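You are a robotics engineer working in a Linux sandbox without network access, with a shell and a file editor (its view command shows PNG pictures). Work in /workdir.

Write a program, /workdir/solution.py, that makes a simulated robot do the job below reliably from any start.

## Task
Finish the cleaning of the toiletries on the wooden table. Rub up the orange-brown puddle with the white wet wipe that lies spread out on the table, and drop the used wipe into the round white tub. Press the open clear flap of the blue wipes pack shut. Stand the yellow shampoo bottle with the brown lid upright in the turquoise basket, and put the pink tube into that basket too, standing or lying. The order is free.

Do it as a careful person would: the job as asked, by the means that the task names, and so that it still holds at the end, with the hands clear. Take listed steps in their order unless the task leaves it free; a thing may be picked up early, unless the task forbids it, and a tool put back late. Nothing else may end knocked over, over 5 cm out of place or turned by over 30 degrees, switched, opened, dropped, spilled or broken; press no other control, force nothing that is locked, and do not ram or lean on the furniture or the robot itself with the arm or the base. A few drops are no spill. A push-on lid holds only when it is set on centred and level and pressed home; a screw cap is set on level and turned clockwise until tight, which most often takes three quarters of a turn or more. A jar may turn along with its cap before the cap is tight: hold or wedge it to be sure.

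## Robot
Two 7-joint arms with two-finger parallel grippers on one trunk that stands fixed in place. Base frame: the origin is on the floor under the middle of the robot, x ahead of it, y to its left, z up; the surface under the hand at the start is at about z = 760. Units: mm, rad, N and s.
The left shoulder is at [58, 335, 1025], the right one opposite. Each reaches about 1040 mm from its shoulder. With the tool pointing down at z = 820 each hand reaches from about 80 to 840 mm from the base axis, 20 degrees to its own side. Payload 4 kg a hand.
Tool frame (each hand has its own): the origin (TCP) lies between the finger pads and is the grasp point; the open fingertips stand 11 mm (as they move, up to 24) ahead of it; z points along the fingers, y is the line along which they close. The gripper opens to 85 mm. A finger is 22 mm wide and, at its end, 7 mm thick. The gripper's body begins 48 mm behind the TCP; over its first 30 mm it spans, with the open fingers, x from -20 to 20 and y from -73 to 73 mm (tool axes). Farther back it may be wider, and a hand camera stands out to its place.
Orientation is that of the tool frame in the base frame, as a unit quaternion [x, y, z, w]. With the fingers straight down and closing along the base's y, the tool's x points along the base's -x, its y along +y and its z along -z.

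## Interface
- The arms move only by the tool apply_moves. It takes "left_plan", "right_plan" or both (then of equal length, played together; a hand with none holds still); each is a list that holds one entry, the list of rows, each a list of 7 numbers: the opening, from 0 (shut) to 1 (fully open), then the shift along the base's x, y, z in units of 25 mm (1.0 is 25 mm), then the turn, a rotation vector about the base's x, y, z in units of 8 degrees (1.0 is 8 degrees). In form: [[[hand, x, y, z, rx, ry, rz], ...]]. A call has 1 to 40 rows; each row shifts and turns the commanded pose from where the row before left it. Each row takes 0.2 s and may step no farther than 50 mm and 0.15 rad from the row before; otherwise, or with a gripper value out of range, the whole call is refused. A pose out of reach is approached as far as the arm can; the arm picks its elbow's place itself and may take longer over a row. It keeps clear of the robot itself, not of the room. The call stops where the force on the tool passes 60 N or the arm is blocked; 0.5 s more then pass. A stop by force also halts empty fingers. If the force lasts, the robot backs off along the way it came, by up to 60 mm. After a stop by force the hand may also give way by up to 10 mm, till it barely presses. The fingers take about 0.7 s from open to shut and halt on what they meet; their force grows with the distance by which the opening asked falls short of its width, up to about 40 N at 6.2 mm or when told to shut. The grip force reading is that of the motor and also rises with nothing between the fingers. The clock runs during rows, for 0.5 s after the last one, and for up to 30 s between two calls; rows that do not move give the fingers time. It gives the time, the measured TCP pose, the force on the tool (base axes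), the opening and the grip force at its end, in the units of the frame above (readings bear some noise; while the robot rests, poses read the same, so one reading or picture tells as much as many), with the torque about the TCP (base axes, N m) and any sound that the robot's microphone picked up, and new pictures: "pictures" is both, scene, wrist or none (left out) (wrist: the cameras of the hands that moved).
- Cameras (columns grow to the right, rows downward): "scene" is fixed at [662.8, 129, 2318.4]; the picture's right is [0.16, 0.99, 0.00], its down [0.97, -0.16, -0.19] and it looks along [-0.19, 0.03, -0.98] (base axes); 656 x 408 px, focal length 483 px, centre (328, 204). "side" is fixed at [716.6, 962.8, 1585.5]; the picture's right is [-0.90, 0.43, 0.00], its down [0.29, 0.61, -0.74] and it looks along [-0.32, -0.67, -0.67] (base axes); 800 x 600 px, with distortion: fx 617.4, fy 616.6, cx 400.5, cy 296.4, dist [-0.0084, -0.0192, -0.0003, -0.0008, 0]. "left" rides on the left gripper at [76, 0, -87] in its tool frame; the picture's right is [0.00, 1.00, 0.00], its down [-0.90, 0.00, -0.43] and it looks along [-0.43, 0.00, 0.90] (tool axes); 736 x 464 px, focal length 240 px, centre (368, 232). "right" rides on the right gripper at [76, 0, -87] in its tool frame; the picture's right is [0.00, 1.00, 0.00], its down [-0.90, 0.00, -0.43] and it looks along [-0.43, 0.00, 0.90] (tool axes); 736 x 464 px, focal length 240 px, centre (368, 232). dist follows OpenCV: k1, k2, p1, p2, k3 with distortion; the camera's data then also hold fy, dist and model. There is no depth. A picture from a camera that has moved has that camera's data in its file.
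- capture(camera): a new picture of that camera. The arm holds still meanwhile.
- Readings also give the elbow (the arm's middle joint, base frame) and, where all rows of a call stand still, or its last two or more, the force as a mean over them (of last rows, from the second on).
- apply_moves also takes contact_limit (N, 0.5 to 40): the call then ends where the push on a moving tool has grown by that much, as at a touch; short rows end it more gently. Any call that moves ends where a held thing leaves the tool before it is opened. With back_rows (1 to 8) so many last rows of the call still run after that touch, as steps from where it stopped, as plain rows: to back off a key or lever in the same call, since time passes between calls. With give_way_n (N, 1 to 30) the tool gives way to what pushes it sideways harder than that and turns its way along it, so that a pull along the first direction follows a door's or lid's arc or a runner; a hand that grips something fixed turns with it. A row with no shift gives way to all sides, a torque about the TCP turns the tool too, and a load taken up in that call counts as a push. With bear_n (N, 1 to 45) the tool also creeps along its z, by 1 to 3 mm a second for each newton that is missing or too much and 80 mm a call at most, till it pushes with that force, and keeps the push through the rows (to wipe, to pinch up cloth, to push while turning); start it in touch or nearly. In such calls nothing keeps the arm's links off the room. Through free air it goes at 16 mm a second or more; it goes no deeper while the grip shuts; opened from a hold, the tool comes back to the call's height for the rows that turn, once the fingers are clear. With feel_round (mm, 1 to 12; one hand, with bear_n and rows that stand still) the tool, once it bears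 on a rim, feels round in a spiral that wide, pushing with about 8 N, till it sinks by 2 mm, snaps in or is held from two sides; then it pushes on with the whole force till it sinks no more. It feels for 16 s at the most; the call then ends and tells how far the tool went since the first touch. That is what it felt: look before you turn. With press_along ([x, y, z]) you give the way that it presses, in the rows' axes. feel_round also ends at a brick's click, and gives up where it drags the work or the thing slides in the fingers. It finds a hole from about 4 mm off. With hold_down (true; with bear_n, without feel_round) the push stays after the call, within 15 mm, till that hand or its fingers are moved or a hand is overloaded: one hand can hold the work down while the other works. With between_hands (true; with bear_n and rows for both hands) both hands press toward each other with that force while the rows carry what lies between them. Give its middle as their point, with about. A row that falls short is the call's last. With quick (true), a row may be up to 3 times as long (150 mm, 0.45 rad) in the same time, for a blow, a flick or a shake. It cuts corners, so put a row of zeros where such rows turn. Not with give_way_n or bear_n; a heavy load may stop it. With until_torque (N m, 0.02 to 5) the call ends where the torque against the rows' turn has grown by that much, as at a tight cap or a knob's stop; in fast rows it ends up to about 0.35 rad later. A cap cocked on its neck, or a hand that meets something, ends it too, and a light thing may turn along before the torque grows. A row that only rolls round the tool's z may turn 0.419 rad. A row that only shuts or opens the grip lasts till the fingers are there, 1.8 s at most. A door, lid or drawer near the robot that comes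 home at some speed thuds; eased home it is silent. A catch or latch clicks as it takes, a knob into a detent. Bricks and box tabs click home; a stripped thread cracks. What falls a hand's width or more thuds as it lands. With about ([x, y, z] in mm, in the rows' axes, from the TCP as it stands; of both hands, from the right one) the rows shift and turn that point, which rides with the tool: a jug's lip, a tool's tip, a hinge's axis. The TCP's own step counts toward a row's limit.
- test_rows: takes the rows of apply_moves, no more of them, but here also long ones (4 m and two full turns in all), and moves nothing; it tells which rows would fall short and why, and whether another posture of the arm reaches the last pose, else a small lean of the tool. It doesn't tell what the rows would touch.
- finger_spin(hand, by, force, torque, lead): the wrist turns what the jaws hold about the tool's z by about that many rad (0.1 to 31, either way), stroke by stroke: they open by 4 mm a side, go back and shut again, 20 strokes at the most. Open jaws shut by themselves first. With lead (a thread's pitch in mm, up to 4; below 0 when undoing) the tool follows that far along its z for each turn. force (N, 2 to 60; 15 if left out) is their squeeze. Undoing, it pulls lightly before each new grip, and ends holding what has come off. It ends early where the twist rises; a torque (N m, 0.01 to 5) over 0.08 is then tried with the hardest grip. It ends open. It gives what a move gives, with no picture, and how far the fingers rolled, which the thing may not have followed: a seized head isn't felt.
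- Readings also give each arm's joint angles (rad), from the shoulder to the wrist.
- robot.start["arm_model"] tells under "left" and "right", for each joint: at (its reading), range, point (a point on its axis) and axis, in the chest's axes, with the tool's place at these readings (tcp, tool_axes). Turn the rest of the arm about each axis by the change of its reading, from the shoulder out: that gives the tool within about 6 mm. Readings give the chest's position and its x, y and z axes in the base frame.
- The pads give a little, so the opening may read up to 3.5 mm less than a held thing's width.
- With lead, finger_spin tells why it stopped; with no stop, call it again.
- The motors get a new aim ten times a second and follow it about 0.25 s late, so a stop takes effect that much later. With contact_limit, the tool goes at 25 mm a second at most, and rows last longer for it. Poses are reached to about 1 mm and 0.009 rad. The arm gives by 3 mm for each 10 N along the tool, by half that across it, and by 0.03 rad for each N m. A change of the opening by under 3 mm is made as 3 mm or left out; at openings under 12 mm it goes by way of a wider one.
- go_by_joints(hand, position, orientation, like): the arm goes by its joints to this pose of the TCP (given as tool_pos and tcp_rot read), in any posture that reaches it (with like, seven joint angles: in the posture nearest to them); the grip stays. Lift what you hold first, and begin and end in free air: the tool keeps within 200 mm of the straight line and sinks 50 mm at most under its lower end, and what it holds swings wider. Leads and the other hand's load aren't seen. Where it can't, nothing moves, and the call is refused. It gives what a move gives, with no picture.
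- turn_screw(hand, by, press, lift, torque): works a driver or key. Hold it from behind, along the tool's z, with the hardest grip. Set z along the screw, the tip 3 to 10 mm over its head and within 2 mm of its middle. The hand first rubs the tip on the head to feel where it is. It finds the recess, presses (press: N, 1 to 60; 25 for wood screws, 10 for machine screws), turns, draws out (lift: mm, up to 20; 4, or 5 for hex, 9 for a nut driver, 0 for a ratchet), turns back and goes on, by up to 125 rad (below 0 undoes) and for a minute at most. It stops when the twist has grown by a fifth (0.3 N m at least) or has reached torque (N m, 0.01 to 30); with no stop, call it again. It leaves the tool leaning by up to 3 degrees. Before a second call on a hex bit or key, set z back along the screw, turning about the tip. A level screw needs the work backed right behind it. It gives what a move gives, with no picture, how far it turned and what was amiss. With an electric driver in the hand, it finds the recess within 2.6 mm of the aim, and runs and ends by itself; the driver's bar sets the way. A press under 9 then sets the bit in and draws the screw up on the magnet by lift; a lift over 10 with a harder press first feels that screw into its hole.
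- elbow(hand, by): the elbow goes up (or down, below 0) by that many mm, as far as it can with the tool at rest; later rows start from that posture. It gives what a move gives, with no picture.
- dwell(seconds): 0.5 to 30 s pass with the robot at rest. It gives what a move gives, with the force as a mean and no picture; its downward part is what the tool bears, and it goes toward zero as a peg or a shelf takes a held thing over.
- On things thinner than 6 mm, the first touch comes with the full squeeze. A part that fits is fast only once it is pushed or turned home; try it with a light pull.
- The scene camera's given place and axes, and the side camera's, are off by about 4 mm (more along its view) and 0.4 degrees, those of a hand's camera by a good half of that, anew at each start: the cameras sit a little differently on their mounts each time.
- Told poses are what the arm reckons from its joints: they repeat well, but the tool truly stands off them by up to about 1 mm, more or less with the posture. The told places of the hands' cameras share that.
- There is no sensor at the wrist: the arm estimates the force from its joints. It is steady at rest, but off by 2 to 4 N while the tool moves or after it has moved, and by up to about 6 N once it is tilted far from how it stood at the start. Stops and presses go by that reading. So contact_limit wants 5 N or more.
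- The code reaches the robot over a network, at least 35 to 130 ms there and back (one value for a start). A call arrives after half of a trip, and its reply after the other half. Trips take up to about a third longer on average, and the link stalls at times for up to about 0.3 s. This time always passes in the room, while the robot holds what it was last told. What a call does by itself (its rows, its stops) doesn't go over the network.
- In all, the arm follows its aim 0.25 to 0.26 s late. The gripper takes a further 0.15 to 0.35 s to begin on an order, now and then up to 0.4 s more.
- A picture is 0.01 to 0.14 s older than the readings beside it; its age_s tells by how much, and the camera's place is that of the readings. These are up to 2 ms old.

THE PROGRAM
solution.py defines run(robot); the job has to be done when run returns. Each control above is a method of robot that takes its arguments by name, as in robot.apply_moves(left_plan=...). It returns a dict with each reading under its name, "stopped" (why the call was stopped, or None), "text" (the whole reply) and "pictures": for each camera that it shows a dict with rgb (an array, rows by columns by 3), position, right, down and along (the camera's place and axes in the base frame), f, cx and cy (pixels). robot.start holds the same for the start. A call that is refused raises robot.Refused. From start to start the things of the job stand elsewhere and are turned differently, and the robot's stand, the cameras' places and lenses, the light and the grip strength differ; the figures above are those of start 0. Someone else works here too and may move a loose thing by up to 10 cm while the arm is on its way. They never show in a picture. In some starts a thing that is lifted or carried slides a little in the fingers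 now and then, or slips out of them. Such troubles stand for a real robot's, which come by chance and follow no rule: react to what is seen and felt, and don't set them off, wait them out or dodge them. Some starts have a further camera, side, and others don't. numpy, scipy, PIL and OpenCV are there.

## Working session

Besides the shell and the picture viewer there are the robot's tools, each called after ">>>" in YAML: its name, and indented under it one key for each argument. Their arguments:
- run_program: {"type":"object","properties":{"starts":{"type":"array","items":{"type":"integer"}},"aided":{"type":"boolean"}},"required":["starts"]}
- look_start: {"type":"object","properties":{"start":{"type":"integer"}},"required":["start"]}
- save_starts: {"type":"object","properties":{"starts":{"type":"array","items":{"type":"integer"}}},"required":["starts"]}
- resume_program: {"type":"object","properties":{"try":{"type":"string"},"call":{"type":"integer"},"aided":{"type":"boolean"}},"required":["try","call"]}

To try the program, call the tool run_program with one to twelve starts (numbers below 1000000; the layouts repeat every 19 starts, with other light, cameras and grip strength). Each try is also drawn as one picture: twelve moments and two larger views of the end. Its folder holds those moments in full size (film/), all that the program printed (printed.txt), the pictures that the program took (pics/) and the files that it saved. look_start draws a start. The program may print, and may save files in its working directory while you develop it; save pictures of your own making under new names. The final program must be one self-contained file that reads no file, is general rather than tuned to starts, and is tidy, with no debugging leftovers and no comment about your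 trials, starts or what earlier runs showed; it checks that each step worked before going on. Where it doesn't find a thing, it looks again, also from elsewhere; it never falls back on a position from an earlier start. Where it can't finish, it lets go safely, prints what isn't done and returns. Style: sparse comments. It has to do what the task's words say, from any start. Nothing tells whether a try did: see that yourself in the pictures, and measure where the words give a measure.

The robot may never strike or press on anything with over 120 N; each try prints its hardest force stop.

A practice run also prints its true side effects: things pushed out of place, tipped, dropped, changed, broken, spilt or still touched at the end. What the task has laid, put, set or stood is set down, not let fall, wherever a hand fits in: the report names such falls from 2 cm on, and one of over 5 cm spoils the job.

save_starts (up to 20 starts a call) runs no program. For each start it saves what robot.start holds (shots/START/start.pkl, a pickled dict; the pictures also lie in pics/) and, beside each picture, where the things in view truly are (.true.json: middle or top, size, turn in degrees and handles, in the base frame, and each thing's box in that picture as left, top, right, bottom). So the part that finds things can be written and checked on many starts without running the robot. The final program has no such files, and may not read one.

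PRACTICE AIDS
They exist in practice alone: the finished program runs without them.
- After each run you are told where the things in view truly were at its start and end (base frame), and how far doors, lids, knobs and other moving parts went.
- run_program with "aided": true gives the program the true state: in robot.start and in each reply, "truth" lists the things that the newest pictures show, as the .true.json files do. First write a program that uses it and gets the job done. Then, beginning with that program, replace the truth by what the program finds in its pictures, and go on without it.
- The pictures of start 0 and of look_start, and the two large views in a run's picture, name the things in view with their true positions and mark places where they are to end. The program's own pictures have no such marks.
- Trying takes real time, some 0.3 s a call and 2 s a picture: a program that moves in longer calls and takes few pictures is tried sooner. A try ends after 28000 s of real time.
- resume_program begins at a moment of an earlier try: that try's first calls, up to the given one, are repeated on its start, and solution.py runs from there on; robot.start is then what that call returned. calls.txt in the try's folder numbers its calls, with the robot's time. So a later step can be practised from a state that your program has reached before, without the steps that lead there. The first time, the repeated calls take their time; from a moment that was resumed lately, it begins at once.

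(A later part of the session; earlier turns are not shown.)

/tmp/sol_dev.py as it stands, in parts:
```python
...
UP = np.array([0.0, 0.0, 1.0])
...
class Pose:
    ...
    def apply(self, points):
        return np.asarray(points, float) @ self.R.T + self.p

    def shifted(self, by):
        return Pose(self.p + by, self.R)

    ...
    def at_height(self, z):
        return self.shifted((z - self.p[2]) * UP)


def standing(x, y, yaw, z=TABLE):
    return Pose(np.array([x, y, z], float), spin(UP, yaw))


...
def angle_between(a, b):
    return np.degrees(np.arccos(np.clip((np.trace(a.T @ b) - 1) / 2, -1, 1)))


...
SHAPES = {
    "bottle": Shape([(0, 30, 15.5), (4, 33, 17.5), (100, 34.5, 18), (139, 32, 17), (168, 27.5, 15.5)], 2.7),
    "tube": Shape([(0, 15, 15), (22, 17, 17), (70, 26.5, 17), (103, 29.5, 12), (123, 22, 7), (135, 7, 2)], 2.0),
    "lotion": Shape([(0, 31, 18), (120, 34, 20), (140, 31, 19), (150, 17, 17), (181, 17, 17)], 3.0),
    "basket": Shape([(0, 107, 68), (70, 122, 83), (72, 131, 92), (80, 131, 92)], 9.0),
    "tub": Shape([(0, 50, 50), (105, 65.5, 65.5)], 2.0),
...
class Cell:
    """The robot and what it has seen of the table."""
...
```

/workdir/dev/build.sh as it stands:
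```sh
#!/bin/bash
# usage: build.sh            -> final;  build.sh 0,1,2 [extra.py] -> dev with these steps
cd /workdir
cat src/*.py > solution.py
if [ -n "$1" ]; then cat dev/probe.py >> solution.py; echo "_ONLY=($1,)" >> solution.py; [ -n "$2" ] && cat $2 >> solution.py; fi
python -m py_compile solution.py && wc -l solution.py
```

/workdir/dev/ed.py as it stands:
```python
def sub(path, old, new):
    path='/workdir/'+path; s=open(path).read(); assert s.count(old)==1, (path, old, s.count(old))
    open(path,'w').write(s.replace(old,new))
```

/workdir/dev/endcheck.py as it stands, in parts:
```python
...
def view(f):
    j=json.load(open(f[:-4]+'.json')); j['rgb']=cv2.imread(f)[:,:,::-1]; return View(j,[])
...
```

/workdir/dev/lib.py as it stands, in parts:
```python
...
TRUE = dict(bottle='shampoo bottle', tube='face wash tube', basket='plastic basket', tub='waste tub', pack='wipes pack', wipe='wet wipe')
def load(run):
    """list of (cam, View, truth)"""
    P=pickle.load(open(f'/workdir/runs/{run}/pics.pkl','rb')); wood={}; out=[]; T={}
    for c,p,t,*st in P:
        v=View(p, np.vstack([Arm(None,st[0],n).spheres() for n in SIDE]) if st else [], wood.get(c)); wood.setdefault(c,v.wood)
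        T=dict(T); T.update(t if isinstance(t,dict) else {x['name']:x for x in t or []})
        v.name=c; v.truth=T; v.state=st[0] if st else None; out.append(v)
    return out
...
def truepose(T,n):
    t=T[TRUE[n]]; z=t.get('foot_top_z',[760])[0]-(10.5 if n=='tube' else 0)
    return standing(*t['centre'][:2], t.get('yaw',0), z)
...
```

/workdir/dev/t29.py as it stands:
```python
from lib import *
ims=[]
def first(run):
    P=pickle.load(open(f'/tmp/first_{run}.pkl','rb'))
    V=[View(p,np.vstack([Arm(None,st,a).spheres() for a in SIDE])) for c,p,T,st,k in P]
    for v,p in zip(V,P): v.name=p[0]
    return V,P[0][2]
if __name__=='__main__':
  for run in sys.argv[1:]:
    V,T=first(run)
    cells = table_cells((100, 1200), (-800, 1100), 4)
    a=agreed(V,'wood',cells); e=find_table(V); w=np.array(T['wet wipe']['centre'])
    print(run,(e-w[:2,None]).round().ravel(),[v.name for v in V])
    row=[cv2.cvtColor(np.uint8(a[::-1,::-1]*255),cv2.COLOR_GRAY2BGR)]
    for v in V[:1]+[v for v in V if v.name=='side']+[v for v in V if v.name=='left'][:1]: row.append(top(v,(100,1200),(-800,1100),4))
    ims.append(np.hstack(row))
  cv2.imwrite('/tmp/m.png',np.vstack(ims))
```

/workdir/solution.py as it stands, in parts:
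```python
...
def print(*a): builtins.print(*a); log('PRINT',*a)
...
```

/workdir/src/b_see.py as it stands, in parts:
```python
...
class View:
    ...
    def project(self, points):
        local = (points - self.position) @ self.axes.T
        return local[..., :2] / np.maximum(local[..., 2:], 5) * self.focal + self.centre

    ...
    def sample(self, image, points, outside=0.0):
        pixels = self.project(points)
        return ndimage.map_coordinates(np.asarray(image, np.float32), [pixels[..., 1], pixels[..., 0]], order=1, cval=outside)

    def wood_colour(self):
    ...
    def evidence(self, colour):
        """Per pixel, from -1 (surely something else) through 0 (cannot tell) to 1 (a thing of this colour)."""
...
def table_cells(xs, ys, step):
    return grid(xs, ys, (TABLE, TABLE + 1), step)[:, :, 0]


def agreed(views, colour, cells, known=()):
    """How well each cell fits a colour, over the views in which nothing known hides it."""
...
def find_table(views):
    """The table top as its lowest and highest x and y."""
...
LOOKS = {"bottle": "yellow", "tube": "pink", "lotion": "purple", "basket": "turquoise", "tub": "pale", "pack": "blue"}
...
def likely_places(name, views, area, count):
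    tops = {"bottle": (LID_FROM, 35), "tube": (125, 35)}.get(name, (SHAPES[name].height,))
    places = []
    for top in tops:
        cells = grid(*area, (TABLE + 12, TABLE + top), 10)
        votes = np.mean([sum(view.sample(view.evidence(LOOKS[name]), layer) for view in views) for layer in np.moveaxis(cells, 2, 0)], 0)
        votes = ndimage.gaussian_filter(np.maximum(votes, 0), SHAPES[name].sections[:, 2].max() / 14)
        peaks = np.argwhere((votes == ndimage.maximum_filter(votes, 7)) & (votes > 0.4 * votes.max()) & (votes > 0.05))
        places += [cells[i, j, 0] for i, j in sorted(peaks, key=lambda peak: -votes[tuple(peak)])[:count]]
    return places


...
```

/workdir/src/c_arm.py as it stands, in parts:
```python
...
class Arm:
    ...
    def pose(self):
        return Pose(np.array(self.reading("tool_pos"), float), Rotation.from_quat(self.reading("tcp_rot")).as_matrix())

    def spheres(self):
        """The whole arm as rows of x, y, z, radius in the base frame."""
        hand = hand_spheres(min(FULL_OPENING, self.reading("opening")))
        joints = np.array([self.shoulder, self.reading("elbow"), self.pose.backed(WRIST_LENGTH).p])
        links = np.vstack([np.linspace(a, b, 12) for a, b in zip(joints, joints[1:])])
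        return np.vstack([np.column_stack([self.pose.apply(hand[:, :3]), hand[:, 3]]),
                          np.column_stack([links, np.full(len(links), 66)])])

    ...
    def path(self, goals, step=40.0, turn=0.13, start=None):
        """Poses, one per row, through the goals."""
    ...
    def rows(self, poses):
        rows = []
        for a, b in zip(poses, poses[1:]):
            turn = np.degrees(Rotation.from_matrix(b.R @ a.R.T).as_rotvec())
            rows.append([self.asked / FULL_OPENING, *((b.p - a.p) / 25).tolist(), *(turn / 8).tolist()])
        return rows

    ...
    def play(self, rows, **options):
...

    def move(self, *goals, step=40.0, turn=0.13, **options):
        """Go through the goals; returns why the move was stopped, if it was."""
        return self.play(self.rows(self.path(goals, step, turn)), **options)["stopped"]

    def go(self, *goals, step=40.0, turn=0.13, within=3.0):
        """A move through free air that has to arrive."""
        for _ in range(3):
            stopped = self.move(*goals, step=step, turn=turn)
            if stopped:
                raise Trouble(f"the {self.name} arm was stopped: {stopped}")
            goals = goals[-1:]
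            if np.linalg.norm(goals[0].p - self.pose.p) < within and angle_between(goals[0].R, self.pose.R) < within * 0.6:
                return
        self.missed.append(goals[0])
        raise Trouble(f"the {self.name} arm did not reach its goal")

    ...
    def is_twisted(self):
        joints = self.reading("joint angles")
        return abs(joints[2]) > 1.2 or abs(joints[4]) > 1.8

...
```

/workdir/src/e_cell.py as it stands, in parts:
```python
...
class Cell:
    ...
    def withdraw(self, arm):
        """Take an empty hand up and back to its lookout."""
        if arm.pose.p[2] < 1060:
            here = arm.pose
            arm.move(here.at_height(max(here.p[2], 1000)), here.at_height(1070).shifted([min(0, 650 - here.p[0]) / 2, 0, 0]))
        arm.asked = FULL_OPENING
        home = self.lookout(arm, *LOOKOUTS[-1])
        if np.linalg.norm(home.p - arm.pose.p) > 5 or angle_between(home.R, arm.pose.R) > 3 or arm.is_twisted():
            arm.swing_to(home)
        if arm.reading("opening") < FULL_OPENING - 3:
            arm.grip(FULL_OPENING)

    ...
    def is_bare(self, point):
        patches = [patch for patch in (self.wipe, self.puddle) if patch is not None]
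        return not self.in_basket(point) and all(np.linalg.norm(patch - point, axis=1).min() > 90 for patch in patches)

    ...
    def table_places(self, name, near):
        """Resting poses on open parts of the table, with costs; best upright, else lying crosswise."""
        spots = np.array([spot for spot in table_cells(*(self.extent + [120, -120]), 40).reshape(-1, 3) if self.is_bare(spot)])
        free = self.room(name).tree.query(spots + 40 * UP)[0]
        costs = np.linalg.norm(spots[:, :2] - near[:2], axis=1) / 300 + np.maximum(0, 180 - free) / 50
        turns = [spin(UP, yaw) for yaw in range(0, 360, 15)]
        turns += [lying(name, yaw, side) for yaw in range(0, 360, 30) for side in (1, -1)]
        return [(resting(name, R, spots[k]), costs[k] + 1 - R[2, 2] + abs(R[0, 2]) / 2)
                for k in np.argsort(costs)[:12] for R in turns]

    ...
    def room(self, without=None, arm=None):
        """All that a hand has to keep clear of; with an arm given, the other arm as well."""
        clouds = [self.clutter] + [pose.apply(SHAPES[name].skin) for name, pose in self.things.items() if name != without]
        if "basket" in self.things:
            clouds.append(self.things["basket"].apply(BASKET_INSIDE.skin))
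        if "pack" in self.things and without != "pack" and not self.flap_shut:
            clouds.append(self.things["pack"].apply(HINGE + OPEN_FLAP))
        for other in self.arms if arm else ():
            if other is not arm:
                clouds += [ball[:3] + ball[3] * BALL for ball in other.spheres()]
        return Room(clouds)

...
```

```bash
cd /workdir && for r in runs/018_start86 runs/018_start89 runs/018_start87 runs/014_start64 runs/014_start66 runs/014_start70; do echo == $r; grep -n -B5 -A1 "click" $r/log.txt | cut -c1-260 | sed 's/q \[[^]]*\]//' ; done
```

```text
== runs/018_start86
174-      TRUE wipes pack flap [477.0, -203.0, 802.0] -> [477.0, -203.0, 798.0] None None 3.1
175-   #182 t=343.9 r 1 [478, -180, 824] F [0, -1, 5] op 0.0   
176-   #183 t=344.7 r 1 [478, -179, 824] F [-1, -2, 8] op 0.0   
177-   #184 t=345.5 r 1 [478, -179, 823] F [-2, -2, 11] op 0.0   
178-   #185 t=346.4 r 1 [478, -179, 822] F [-3, -2, 13] op 0.0   
179:   #186 t=347.4 r 1 [478, -179, 821] F [-1, 0, 1] op 0.0  stopped in row 1 (right hand): the force on the tool passed its limit at 60 N (the readings are from after the stop); the commanded pose is now the measured on
180-   #187 t=349.0 r 5 [476, -179, 932] F [-1, 0, -1] op 0.0   
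== runs/018_start89
177-      TRUE wipes pack flap [434.0, -396.0, 823.0] -> [427.0, -353.0, 802.0] None None 10.2
178-   #187 t=339.7 r 8 [426, -330, 824] F [-1, 0, 3] op 0.0  stopped in row 5 (right hand): the force on the tool changed by as much as was asked; the commanded pose now lies on the row's line, as far along as the tool go
179-      TRUE wipes pack flap [427.0, -353.0, 802.0] -> [427.0, -353.0, 798.0] None None 3.0
180-   #188 t=340.4 r 1 [426, -330, 824] F [-1, 2, 6] op 0.0   
181-   #189 t=341.2 r 1 [426, -330, 822] F [-2, 1, 9] op 0.0   
182:   #190 t=342.2 r 1 [426, -330, 821] F [0, 1, 2] op 0.0  stopped in row 1 (right hand): the force on the tool passed its limit at 60 N (the readings are from after the stop); the commanded pose is now the measured one 
183-   #191 t=344.5 r 5 [424, -330, 930] F [0, 1, 1] op 0.0   
== runs/018_start87
173-  SEE pack [479.0, -298.0, 760.0] yaw -170 tilt 0 q0.93 | true ([477.0, -303.0, 778.0], -170.0, 0) pic 92
174-   #182 t=338.8 r 1 [485, -360, 932] F [0, 0, 0] op 0.0   
175-   #183 t=340.4 r 5 [495, -385, 856] F [1, 0, 0] op 0.0   
176-   #184 t=343.6 r 13 [474, -277, 832] F [0, 0, 1] op 0.0   
177-      TRUE wipes pack flap [484.0, -346.0, 823.0] -> [477.0, -303.0, 802.0] None None 10.1
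178:   #185 t=345.5 r 8 [476, -276, 821] F [2, 0, 1] op 0.0  stopped in row 7 (right hand): the force on the tool changed by as much as was asked; the commanded pose now lies on the row's line, as far along as the tool got
179-      TRUE wipes pack flap [477.0, -303.0, 802.0] -> [477.0, -303.0, 797.0] None None -0.0
== runs/014_start64
93-   #94 t=142.3 r 8 [421, -180, 824] F [0, 0, 2] op 0.0  stopped in row 6 (right hand): the force on the tool changed by as much as was asked; the commanded pose now lies on the row's line, as far along as the tool got 
94-      TRUE wipes pack flap [427.0, -203.0, 802.0] -> [427.0, -203.0, 798.0] None None 3.1
95-   #95 t=143.0 r 1 [420, -179, 824] F [0, -1, 6] op 0.0   
96-   #96 t=143.8 r 1 [420, -179, 823] F [-1, 0, 8] op 0.0   
97-   #97 t=144.6 r 1 [420, -179, 822] F [-2, 0, 10] op 0.0   
98:   #98 t=145.3 r 1 [421, -179, 821] F [-2, 1, 13] op 0.0   ['heard: click']
99-   #99 t=146.9 r 5 [419, -181, 926] F [0, 2, -1] op 0.0   
== runs/014_start66
89-   #90 t=151.0 r 8 [427, -230, 824] F [-1, 0, 1] op 0.0  stopped in row 5 (right hand): the force on the tool changed by as much as was asked; the commanded pose now lies on the row's line, as far along as the tool got 
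90-      TRUE wipes pack flap [427.0, -253.0, 802.0] -> [427.0, -253.0, 799.0] None None 3.2
91-   #91 t=151.9 r 1 [427, -230, 824] F [-2, -1, 4] op 0.0   
92-   #92 t=152.7 r 1 [427, -230, 824] F [-3, -1, 7] op 0.0   
93-   #93 t=153.5 r 1 [427, -230, 823] F [-3, -1, 11] op 0.0   
94:   #94 t=154.3 r 1 [427, -230, 821] F [-3, -1, 11] op 0.0   ['heard: click']
95-   #95 t=156.1 r 5 [426, -230, 926] F [-1, 0, 0] op 0.0   
== runs/014_start70
86-      TRUE wipes pack flap [434.0, -396.0, 823.0] -> [427.0, -353.0, 802.0] None None 10.1
87-   #89 t=135.5 r 8 [425, -330, 824] F [-1, 0, 3] op 0.0  stopped in row 5 (right hand): the force on the tool changed by as much as was asked; the commanded pose now lies on the row's line, as far along as the tool got 
88-      TRUE wipes pack flap [427.0, -353.0, 802.0] -> [427.0, -353.0, 798.0] None None 3.0
89-   #90 t=136.3 r 1 [425, -330, 824] F [-2, 0, 6] op 0.0   
90-   #91 t=137.0 r 1 [425, -330, 823] F [-2, 0, 10] op 0.0   
91:   #92 t=137.9 r 1 [425, -330, 821] F [-2, 0, 12] op 0.0   ['heard: click']
92-   #93 t=139.4 r 5 [423, -329, 928] F [-2, -1, 1] op 0.0   
```

```bash
cd /workdir && python dev/endcheck.py 018; cat dev/endcheck.py
```

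```text
from lib import *
import json
def view(f):
    j=json.load(open(f[:-4]+'.json')); j['rgb']=cv2.imread(f)[:,:,::-1]; return View(j,[])
a=[];b=[];lab=[]
for run in sorted(glob.glob(f'/workdir/runs/{sys.argv[1]}_start*')):
    fs=sorted(glob.glob(run+'/pics/*_left.png'))
    if len(fs)<4: continue
    V=[view(f) for f in fs[1:3]]; ext=np.array([[300,560],[-20,300]]); p=find_puddle(V,ext,[]); c=p.mean(0) if p is not None else np.array([420,150])
    xs,ys=c[0]+np.array([-75,75]),c[1]+np.array([-75,75])
    last=fs[-1]
    a.append(top(V[1],xs,ys,1.2)); b.append(top(view(last),xs,ys,1.2)); lab.append(run.split('start')[1])
mont(a+b,len(a),'/tmp/m.png',1,lab+['']*len(b))
```

View /tmp/m.png

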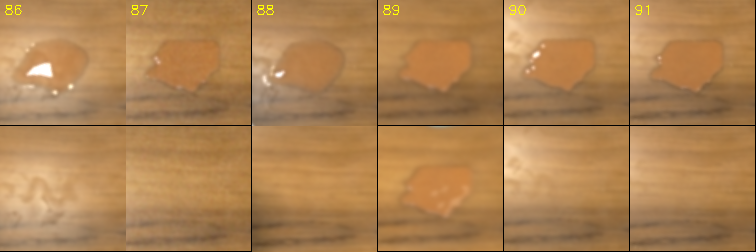

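```bash
cd /workdir && grep -h -o "passed its limit at [0-9]* N" runs/*/log.txt | sort | uniq -c; echo; for f in runs/0{09,1}*/log.txt; do n=$(grep -n "heard: click" $f | head -1 | cut -d: -f1); [ -n "$n" ] && sed -n "$((n-3)),${n}p" $f | grep -o "F \[[^]]*\]" | awk -F'[ ,\\]]+' '{if($4>m)m=$4}END{print m+0}'; done | sort -n | uniq -c; ls runs/018_start86; grep -l "passed its limit" runs/*/log.txt
```

```text
      2 passed its limit at 60 N
      1 passed its limit at 84 N

      3 0
      5 1
      2 2
      1 3
      1 9
      2 10
      2 11
      6 12
      6 13
      1 24
      1 25
      1 26
calls.txt
film
film.png
log.txt
pics
pics.pkl
printed.txt
solution.py
runs/013_start61/log.txt
runs/018_start86/log.txt
runs/018_start89/log.txt
```

```bash
cd /workdir && for f in runs/0{09,1}*/log.txt; do n=$(grep -n "heard: click" $f | head -1 | cut -d: -f1); [ -n "$n" ] || continue; m=$(sed -n "$((n-3)),${n}p" $f | grep -o "F \[[^]]*\]" | awk -F'[ ,\\]]+' '{if($4>m)m=$4}END{print m+0}'); if [ $m -gt 20 ] || [ $f = runs/013_start61/log.txt ]; then echo == $f; sed -n "$((n-4)),$((n+1))p" $f | sed 's/q \[[^]]*\]//' | cut -c1-200; fi; done; grep -n -B3 -A2 "passed its limit" runs/013_start61/log.txt | cut -c1-250
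```

```text
== runs/011_start40/log.txt
      TRUE wipes pack flap [434.0, -246.0, 823.0] -> [427.0, -203.0, 802.0] None None 9.9
   #88 t=126.8 r 8 [422, -180, 824] F [0, 0, 4] op 0.0  stopped in row 5 (right hand): the force on the tool changed by as much as was asked; the commanded pose now lies on the row's line, as far alon
      TRUE wipes pack flap [427.0, -203.0, 802.0] -> [427.0, -203.0, 798.0] None None 3.1
   #89 t=128.6 r 6 [422, -180, 823] F [-2, 0, 12] op 0.0   
   #90 t=130.3 r 6 [424, -180, 821] F [-2, 0, 25] op 0.0   ['heard: click']
   #91 t=132.1 r 5 [419, -182, 920] F [0, 1, 1] op 0.0   
== runs/011_start42/log.txt
   #96 t=154.2 r 8 [428, -279, 825] F [1, -1, 1] op 0.0  stopped in row 5 (right hand): the force on the tool changed by as much as was asked; the commanded pose now lies on the row's line, as far alo
      TRUE wipes pack flap [427.0, -303.0, 802.0] -> [427.0, -303.0, 799.0] None None 3.3
   #97 t=156.0 r 6 [429, -279, 822] F [1, -1, 11] op 0.0   
      TRUE wipes pack flap [427.0, -303.0, 799.0] -> [427.0, -303.0, 797.0] None None 1.1
   #98 t=157.8 r 6 [430, -279, 821] F [-1, 0, 24] op 0.0   ['heard: click']
   #99 t=159.4 r 5 [425, -280, 921] F [2, 0, -2] op 0.0   
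== runs/013_start61/log.txt
      TRUE wipes pack flap [434.0, -346.0, 823.0] -> [427.0, -303.0, 802.0] None None 10.2
   #88 t=149.2 r 8 [424, -281, 824] F [-2, 0, 3] op 0.0  stopped in row 5 (right hand): the force on the tool changed by as much as was asked; the commanded pose now lies on the row's line, as far alo
      TRUE wipes pack flap [427.0, -303.0, 802.0] -> [427.0, -303.0, 799.0] None None 3.2
   #89 t=151.0 r 6 [424, -281, 823] F [-3, 2, 12] op 0.0   
   #90 t=152.0 r 6 [424, -281, 821] F [-2, 0, 1] op 0.0  stopped in row 2 (right hand): the force on the tool passed its limit at 84 N (the readings are from after the stop); the commanded pose is now
   #91 t=153.6 r 5 [424, -281, 931] F [-2, -1, 2] op 0.0   
== runs/013_start63/log.txt
      TRUE wipes pack flap [434.0, -246.0, 823.0] -> [427.0, -203.0, 802.0] None None 10.2
   #133 t=230.9 r 8 [422, -180, 824] F [-2, 1, 4] op 0.0  stopped in row 5 (right hand): the force on the tool changed by as much as was asked; the commanded pose now lies on the row's line, as far al
      TRUE wipes pack flap [427.0, -203.0, 802.0] -> [427.0, -203.0, 799.0] None None 3.2
   #134 t=232.7 r 6 [422, -180, 823] F [-3, 1, 12] op 0.0   
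   #135 t=234.5 r 6 [423, -180, 821] F [-5, 1, 26] op 0.0   ['heard: click']
   #136 t=236.1 r 5 [420, -180, 922] F [-3, 3, 1] op 0.0   
87-   #88 t=149.2 r 8 [424, -281, 824] F [-2, 0, 3] op 0.0 q [0.3, 0.5, 0.2, 2.1, -0.2, 0.6, 0.2] stopped in row 5 (right hand): the force on the tool changed by as much as was asked; the commanded pose now lies on the row's line, as far along as the
88-      TRUE wipes pack flap [427.0, -303.0, 802.0] -> [427.0, -303.0, 799.0] None None 3.2
89-   #89 t=151.0 r 6 [424, -281, 823] F [-3, 2, 12] op 0.0 q [0.3, 0.5, 0.2, 2.1, -0.2, 0.6, 0.2]  
90:   #90 t=152.0 r 6 [424, -281, 821] F [-2, 0, 1] op 0.0 q [0.3, 0.5, 0.2, 2.1, -0.2, 0.6, 0.2] stopped in row 2 (right hand): the force on the tool passed its limit at 84 N (the readings are from after the stop); the commanded pose is now the meas
91-   #91 t=153.6 r 5 [424, -281, 931] F [-2, -1, 2] op 0.0 q [0.3, 0.3, 0.2, 1.9, -0.1, 0.9, 0.1]  
92-   #92 t=155.0 r 4 [423, -281, 1071] F [-1, 1, 2] op 0.0 q [0.3, 0.1, 0.2, 1.6, -0.0, 1.4, 0.1]  
```

```bash
cd /workdir && for d in shots/* runs/*; do if [ -d $d/pics ]; then ls $d/pics | grep -q side || echo -n "$d "; fi; done; echo; python - <<'E'
import pickle,glob
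s=pickle.load(open(sorted(glob.glob('/workdir/shots/*/start.pkl'))[0],'rb')); print(list(s))
E
awk 'length>120{print FILENAME": "FNR": "length}' src/*.py; python -m pyflakes src/../solution.py 2>&1 | head; grep -n "\.camera\b" src/*.py dev/*.py | head
```

```text
['stopped', 'text', 't', 'left_tool_pos', 'left_tcp_rot', 'left_force', 'left_torque', 'left_opening', 'left_grasp_force', 'left_joint angles', 'left_elbow', 'right_tool_pos', 'right_tcp_rot', 'right_force', 'right_torque', 'right_opening', 'right_grasp_force', 'right_joint angles', 'right_elbow', 'chest position', 'chest axes', 'pictures', 'arm_model']
src/b_see.py: 75: 126
src/b_see.py: 213: 137
src/c_arm.py: 105: 123
src/e_cell.py: 45: 125
src/e_cell.py: 142: 127
src/e_cell.py: 156: 122
python3.13: No module named pyflakes
src/b_see.py:34:        self.camera = picture
```

```bash
cd /workdir && python - <<'E'
import sys; sys.path.insert(0,'dev')
from ed import sub
sub('src/b_see.py','''        self.camera = picture
''','')
sub('src/b_see.py','''        pixels = self.project(points)
        return ndimage.map_coordinates(np.asarray(image, np.float32), [pixels[..., 1], pixels[..., 0]], order=1, cval=outside)
''','''        columns, rows = np.moveaxis(self.project(points), -1, 0)
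        return ndimage.map_coordinates(np.asarray(image, np.float32), [rows, columns], order=1, cval=outside)
''')
sub('src/b_see.py','''        votes = np.mean([sum(view.sample(view.evidence(LOOKS[name]), layer) for view in views) for layer in np.moveaxis(cells, 2, 0)], 0)
''','''        votes = sum(view.sample(view.evidence(LOOKS[name]), cells) for view in views).mean(2)
''')
sub('src/c_arm.py','''            if np.linalg.norm(goals[0].p - self.pose.p) < within and angle_between(goals[0].R, self.pose.R) < within * 0.6:
''','''            if self.is_at(goals[0], 3, 1.8):
''')
sub('src/c_arm.py','''    def go(self, *goals, step=40.0, turn=0.13, within=3.0):
        """A move through free air that has to arrive."""
        for _ in range(3):
            stopped = self.move(*goals, step=step, turn=turn)
''','''    def go(self, *goals, step=40.0):
        """A move through free air that has to arrive."""
        for _ in range(3):
            stopped = self.move(*goals, step=step)
''')
sub('src/c_arm.py','''    def move(self, *goals, step=40.0, turn=0.13, **options):
        """Go through the goals; returns why the move was stopped, if it was."""
        return self.play(self.rows(self.path(goals, step, turn)), **options)["stopped"]
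''','''    def move(self, *goals, step=40.0, **options):
        """Go through the goals; returns why the move was stopped, if it was."""
        return self.play(self.rows(self.path(goals, step)), **options)["stopped"]
''')
sub('src/c_arm.py','''    def spheres(self):
''','''    def is_at(self, pose, distance, degrees):
        return np.linalg.norm(pose.p - self.pose.p) < distance and angle_between(pose.R, self.pose.R) < degrees

    def spheres(self):
''')
sub('src/e_cell.py','''            here = arm.pose
            arm.move(here.at_height(max(here.p[2], 1000)), here.at_height(1070).shifted([min(0, 650 - here.p[0]) / 2, 0, 0]))
''','''            here = arm.pose
            inward = [min(0, 650 - here.p[0]) / 2, 0, 0]
            arm.move(here.at_height(max(here.p[2], 1000)), here.at_height(1070).shifted(inward))
''')
sub('src/e_cell.py','''        if np.linalg.norm(home.p - arm.pose.p) > 5 or angle_between(home.R, arm.pose.R) > 3 or arm.is_twisted():
''','''        if arm.is_twisted() or not arm.is_at(home, 5, 3):
''')
sub('src/e_cell.py','''        spots = np.array([spot for spot in table_cells(*(self.extent + [120, -120]), 40).reshape(-1, 3) if self.is_bare(spot)])
''','''        spots = table_cells(*(self.extent + [120, -120]), 40).reshape(-1, 3)
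        spots = spots[[self.is_bare(spot) for spot in spots]]
''')
sub('src/e_cell.py','''        clouds = [self.clutter] + [pose.apply(SHAPES[name].skin) for name, pose in self.things.items() if name != without]
''','''        clouds = [pose.apply(SHAPES[name].skin) for name, pose in self.things.items() if name != without]
        clouds.append(self.clutter)
''')
E
grep -n "turn=\|within=" src/*.py dev/inject*.py
cat > dev/t31.py <<'E'
from t29 import *
import types
for f in sorted(glob.glob('/tmp/first_*.pkl'))[::2]:
    run=f[11:-4]; V,T=first(run); w=np.array(T['wet wipe']['centre']); out=[]
    for W in (V,[v for v in V if v.name!='side']):
        e=find_table(W)
        known=[truepose(T,n).apply(SHAPES[n].hull) if n!='pack' else standing(*T[TRUE[n]]['centre'][:2],T[TRUE[n]]['yaw']).apply(SHAPES[n].hull) for n in ('tub','basket','pack','bottle','tube')]
        cells=table_cells(*e,3); m=ndimage.binary_opening(agreed(W,'white',cells+UP,known)>.55,iterations=2)
        l,n=ndimage.label(m); a=np.bincount(l.ravel())[1:]*9; o=np.argsort(-a)[:2]
        out.append([(int(a[k]),cells[l==k+1].mean(0)[:2].round().astype(int).tolist()) for k in o])
    print(run,*out,flush=True)
E
cd dev; python t31.py
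```

```text
src/c_arm.py:61:    def path(self, goals, step=40.0, turn=0.13, start=None):
013_start57 [(16281, [372, 27]), (657, [872, 962])] [(16353, [372, 26]), (594, [871, 960])]
013_start59 [(15543, [370, 31]), (234, [857, 979])] [(15696, [373, 33]), (1242, [867, 963])]
013_start61 [(15966, [369, -65]), (2106, [873, 860])] [(15948, [370, -66]), (2070, [873, 860])]
013_start63 [(16182, [371, 29]), (1260, [862, 944])] [(16182, [371, 29]), (1233, [862, 943])]
013_start68 [(15714, [418, -73]), (1944, [927, 863])] [(14913, [419, -72]), (1944, [927, 863])]
014_start66 [(16740, [363, -23]), (837, [871, 929])] [(16479, [364, -22]), (837, [871, 929])]
014_start69 [(16470, [419, -24]), (2484, [911, 904])] [(16659, [418, -25]), (1971, [915, 906])]
014_start71 [(16137, [374, -19]), (1377, [863, 903])] [(16047, [373, -19]), (396, [854, 881])]
014_start73 [(16461, [371, -69]), (2034, [878, 862])] [(16425, [370, -71]), (2034, [878, 862])]
014_start75 [(16398, [371, -22]), (2457, [864, 918])] [(16380, [371, -23]), (2268, [865, 915])]
015_start77 [(16569, [366, -18]), (720, [869, 924])] [(16614, [366, -18]), (720, [869, 924])]
015_start79 [(16407, [372, -68]), (1791, [875, 851])] [(16407, [372, -68]), (1746, [875, 852])]
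015_start81 [(14508, [373, 30]), (2952, [872, 961])] [(15021, [374, 33]), (2961, [872, 962])]
016_start78 [(16191, [372, 30]), (1197, [862, 967])] [(16029, [372, 31]), (756, [864, 981])]
016_start80 [(15507, [371, -71]), (1962, [883, 865])] [(15381, [371, -71]), (1917, [883, 866])]
016_start83 [(16137, [372, 28]), (2331, [869, 969])] [(16371, [372, 28]), (2331, [869, 969])]
017_start79 [(16344, [372, -68]), (1836, [874, 852])] [(16389, [372, -68]), (1791, [877, 855])]
017_start83 [(16110, [372, 28]), (2799, [867, 961])] [(16344, [372, 28]), (2799, [867, 961])]
017_start85 [(16695, [370, -17]), (1044, [868, 936])] [(16785, [369, -16]), (1035, [868, 937])]
018_start87 [(16569, [418, -71]), (2655, [929, 860])] [(16929, [418, -73]), (2655, [929, 860])]
018_start89 [(16578, [370, -119]), (2871, [875, 807])] [(16740, [371, -120]), (2871, [875, 807])]
018_start91 [(16650, [370, -68]), (2043, [873, 868])] [(16614, [370, -68]), (2016, [870, 866])]
```

```bash
cd /workdir && cat > dev/hide_side.py <<'E'
_init=Cell.__init__
def _noside(self,robot):
    _init(self,robot); self.cameras=[c for c in self.cameras if c!='side']
Cell.__init__=_noside
E
dev/build.sh 0,1,2,3 dev/hide_side.py; mkdir -p backup && rm -rf backup/src_019 && cp -r src backup/src_019
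```

```text
1364 solution.py
```

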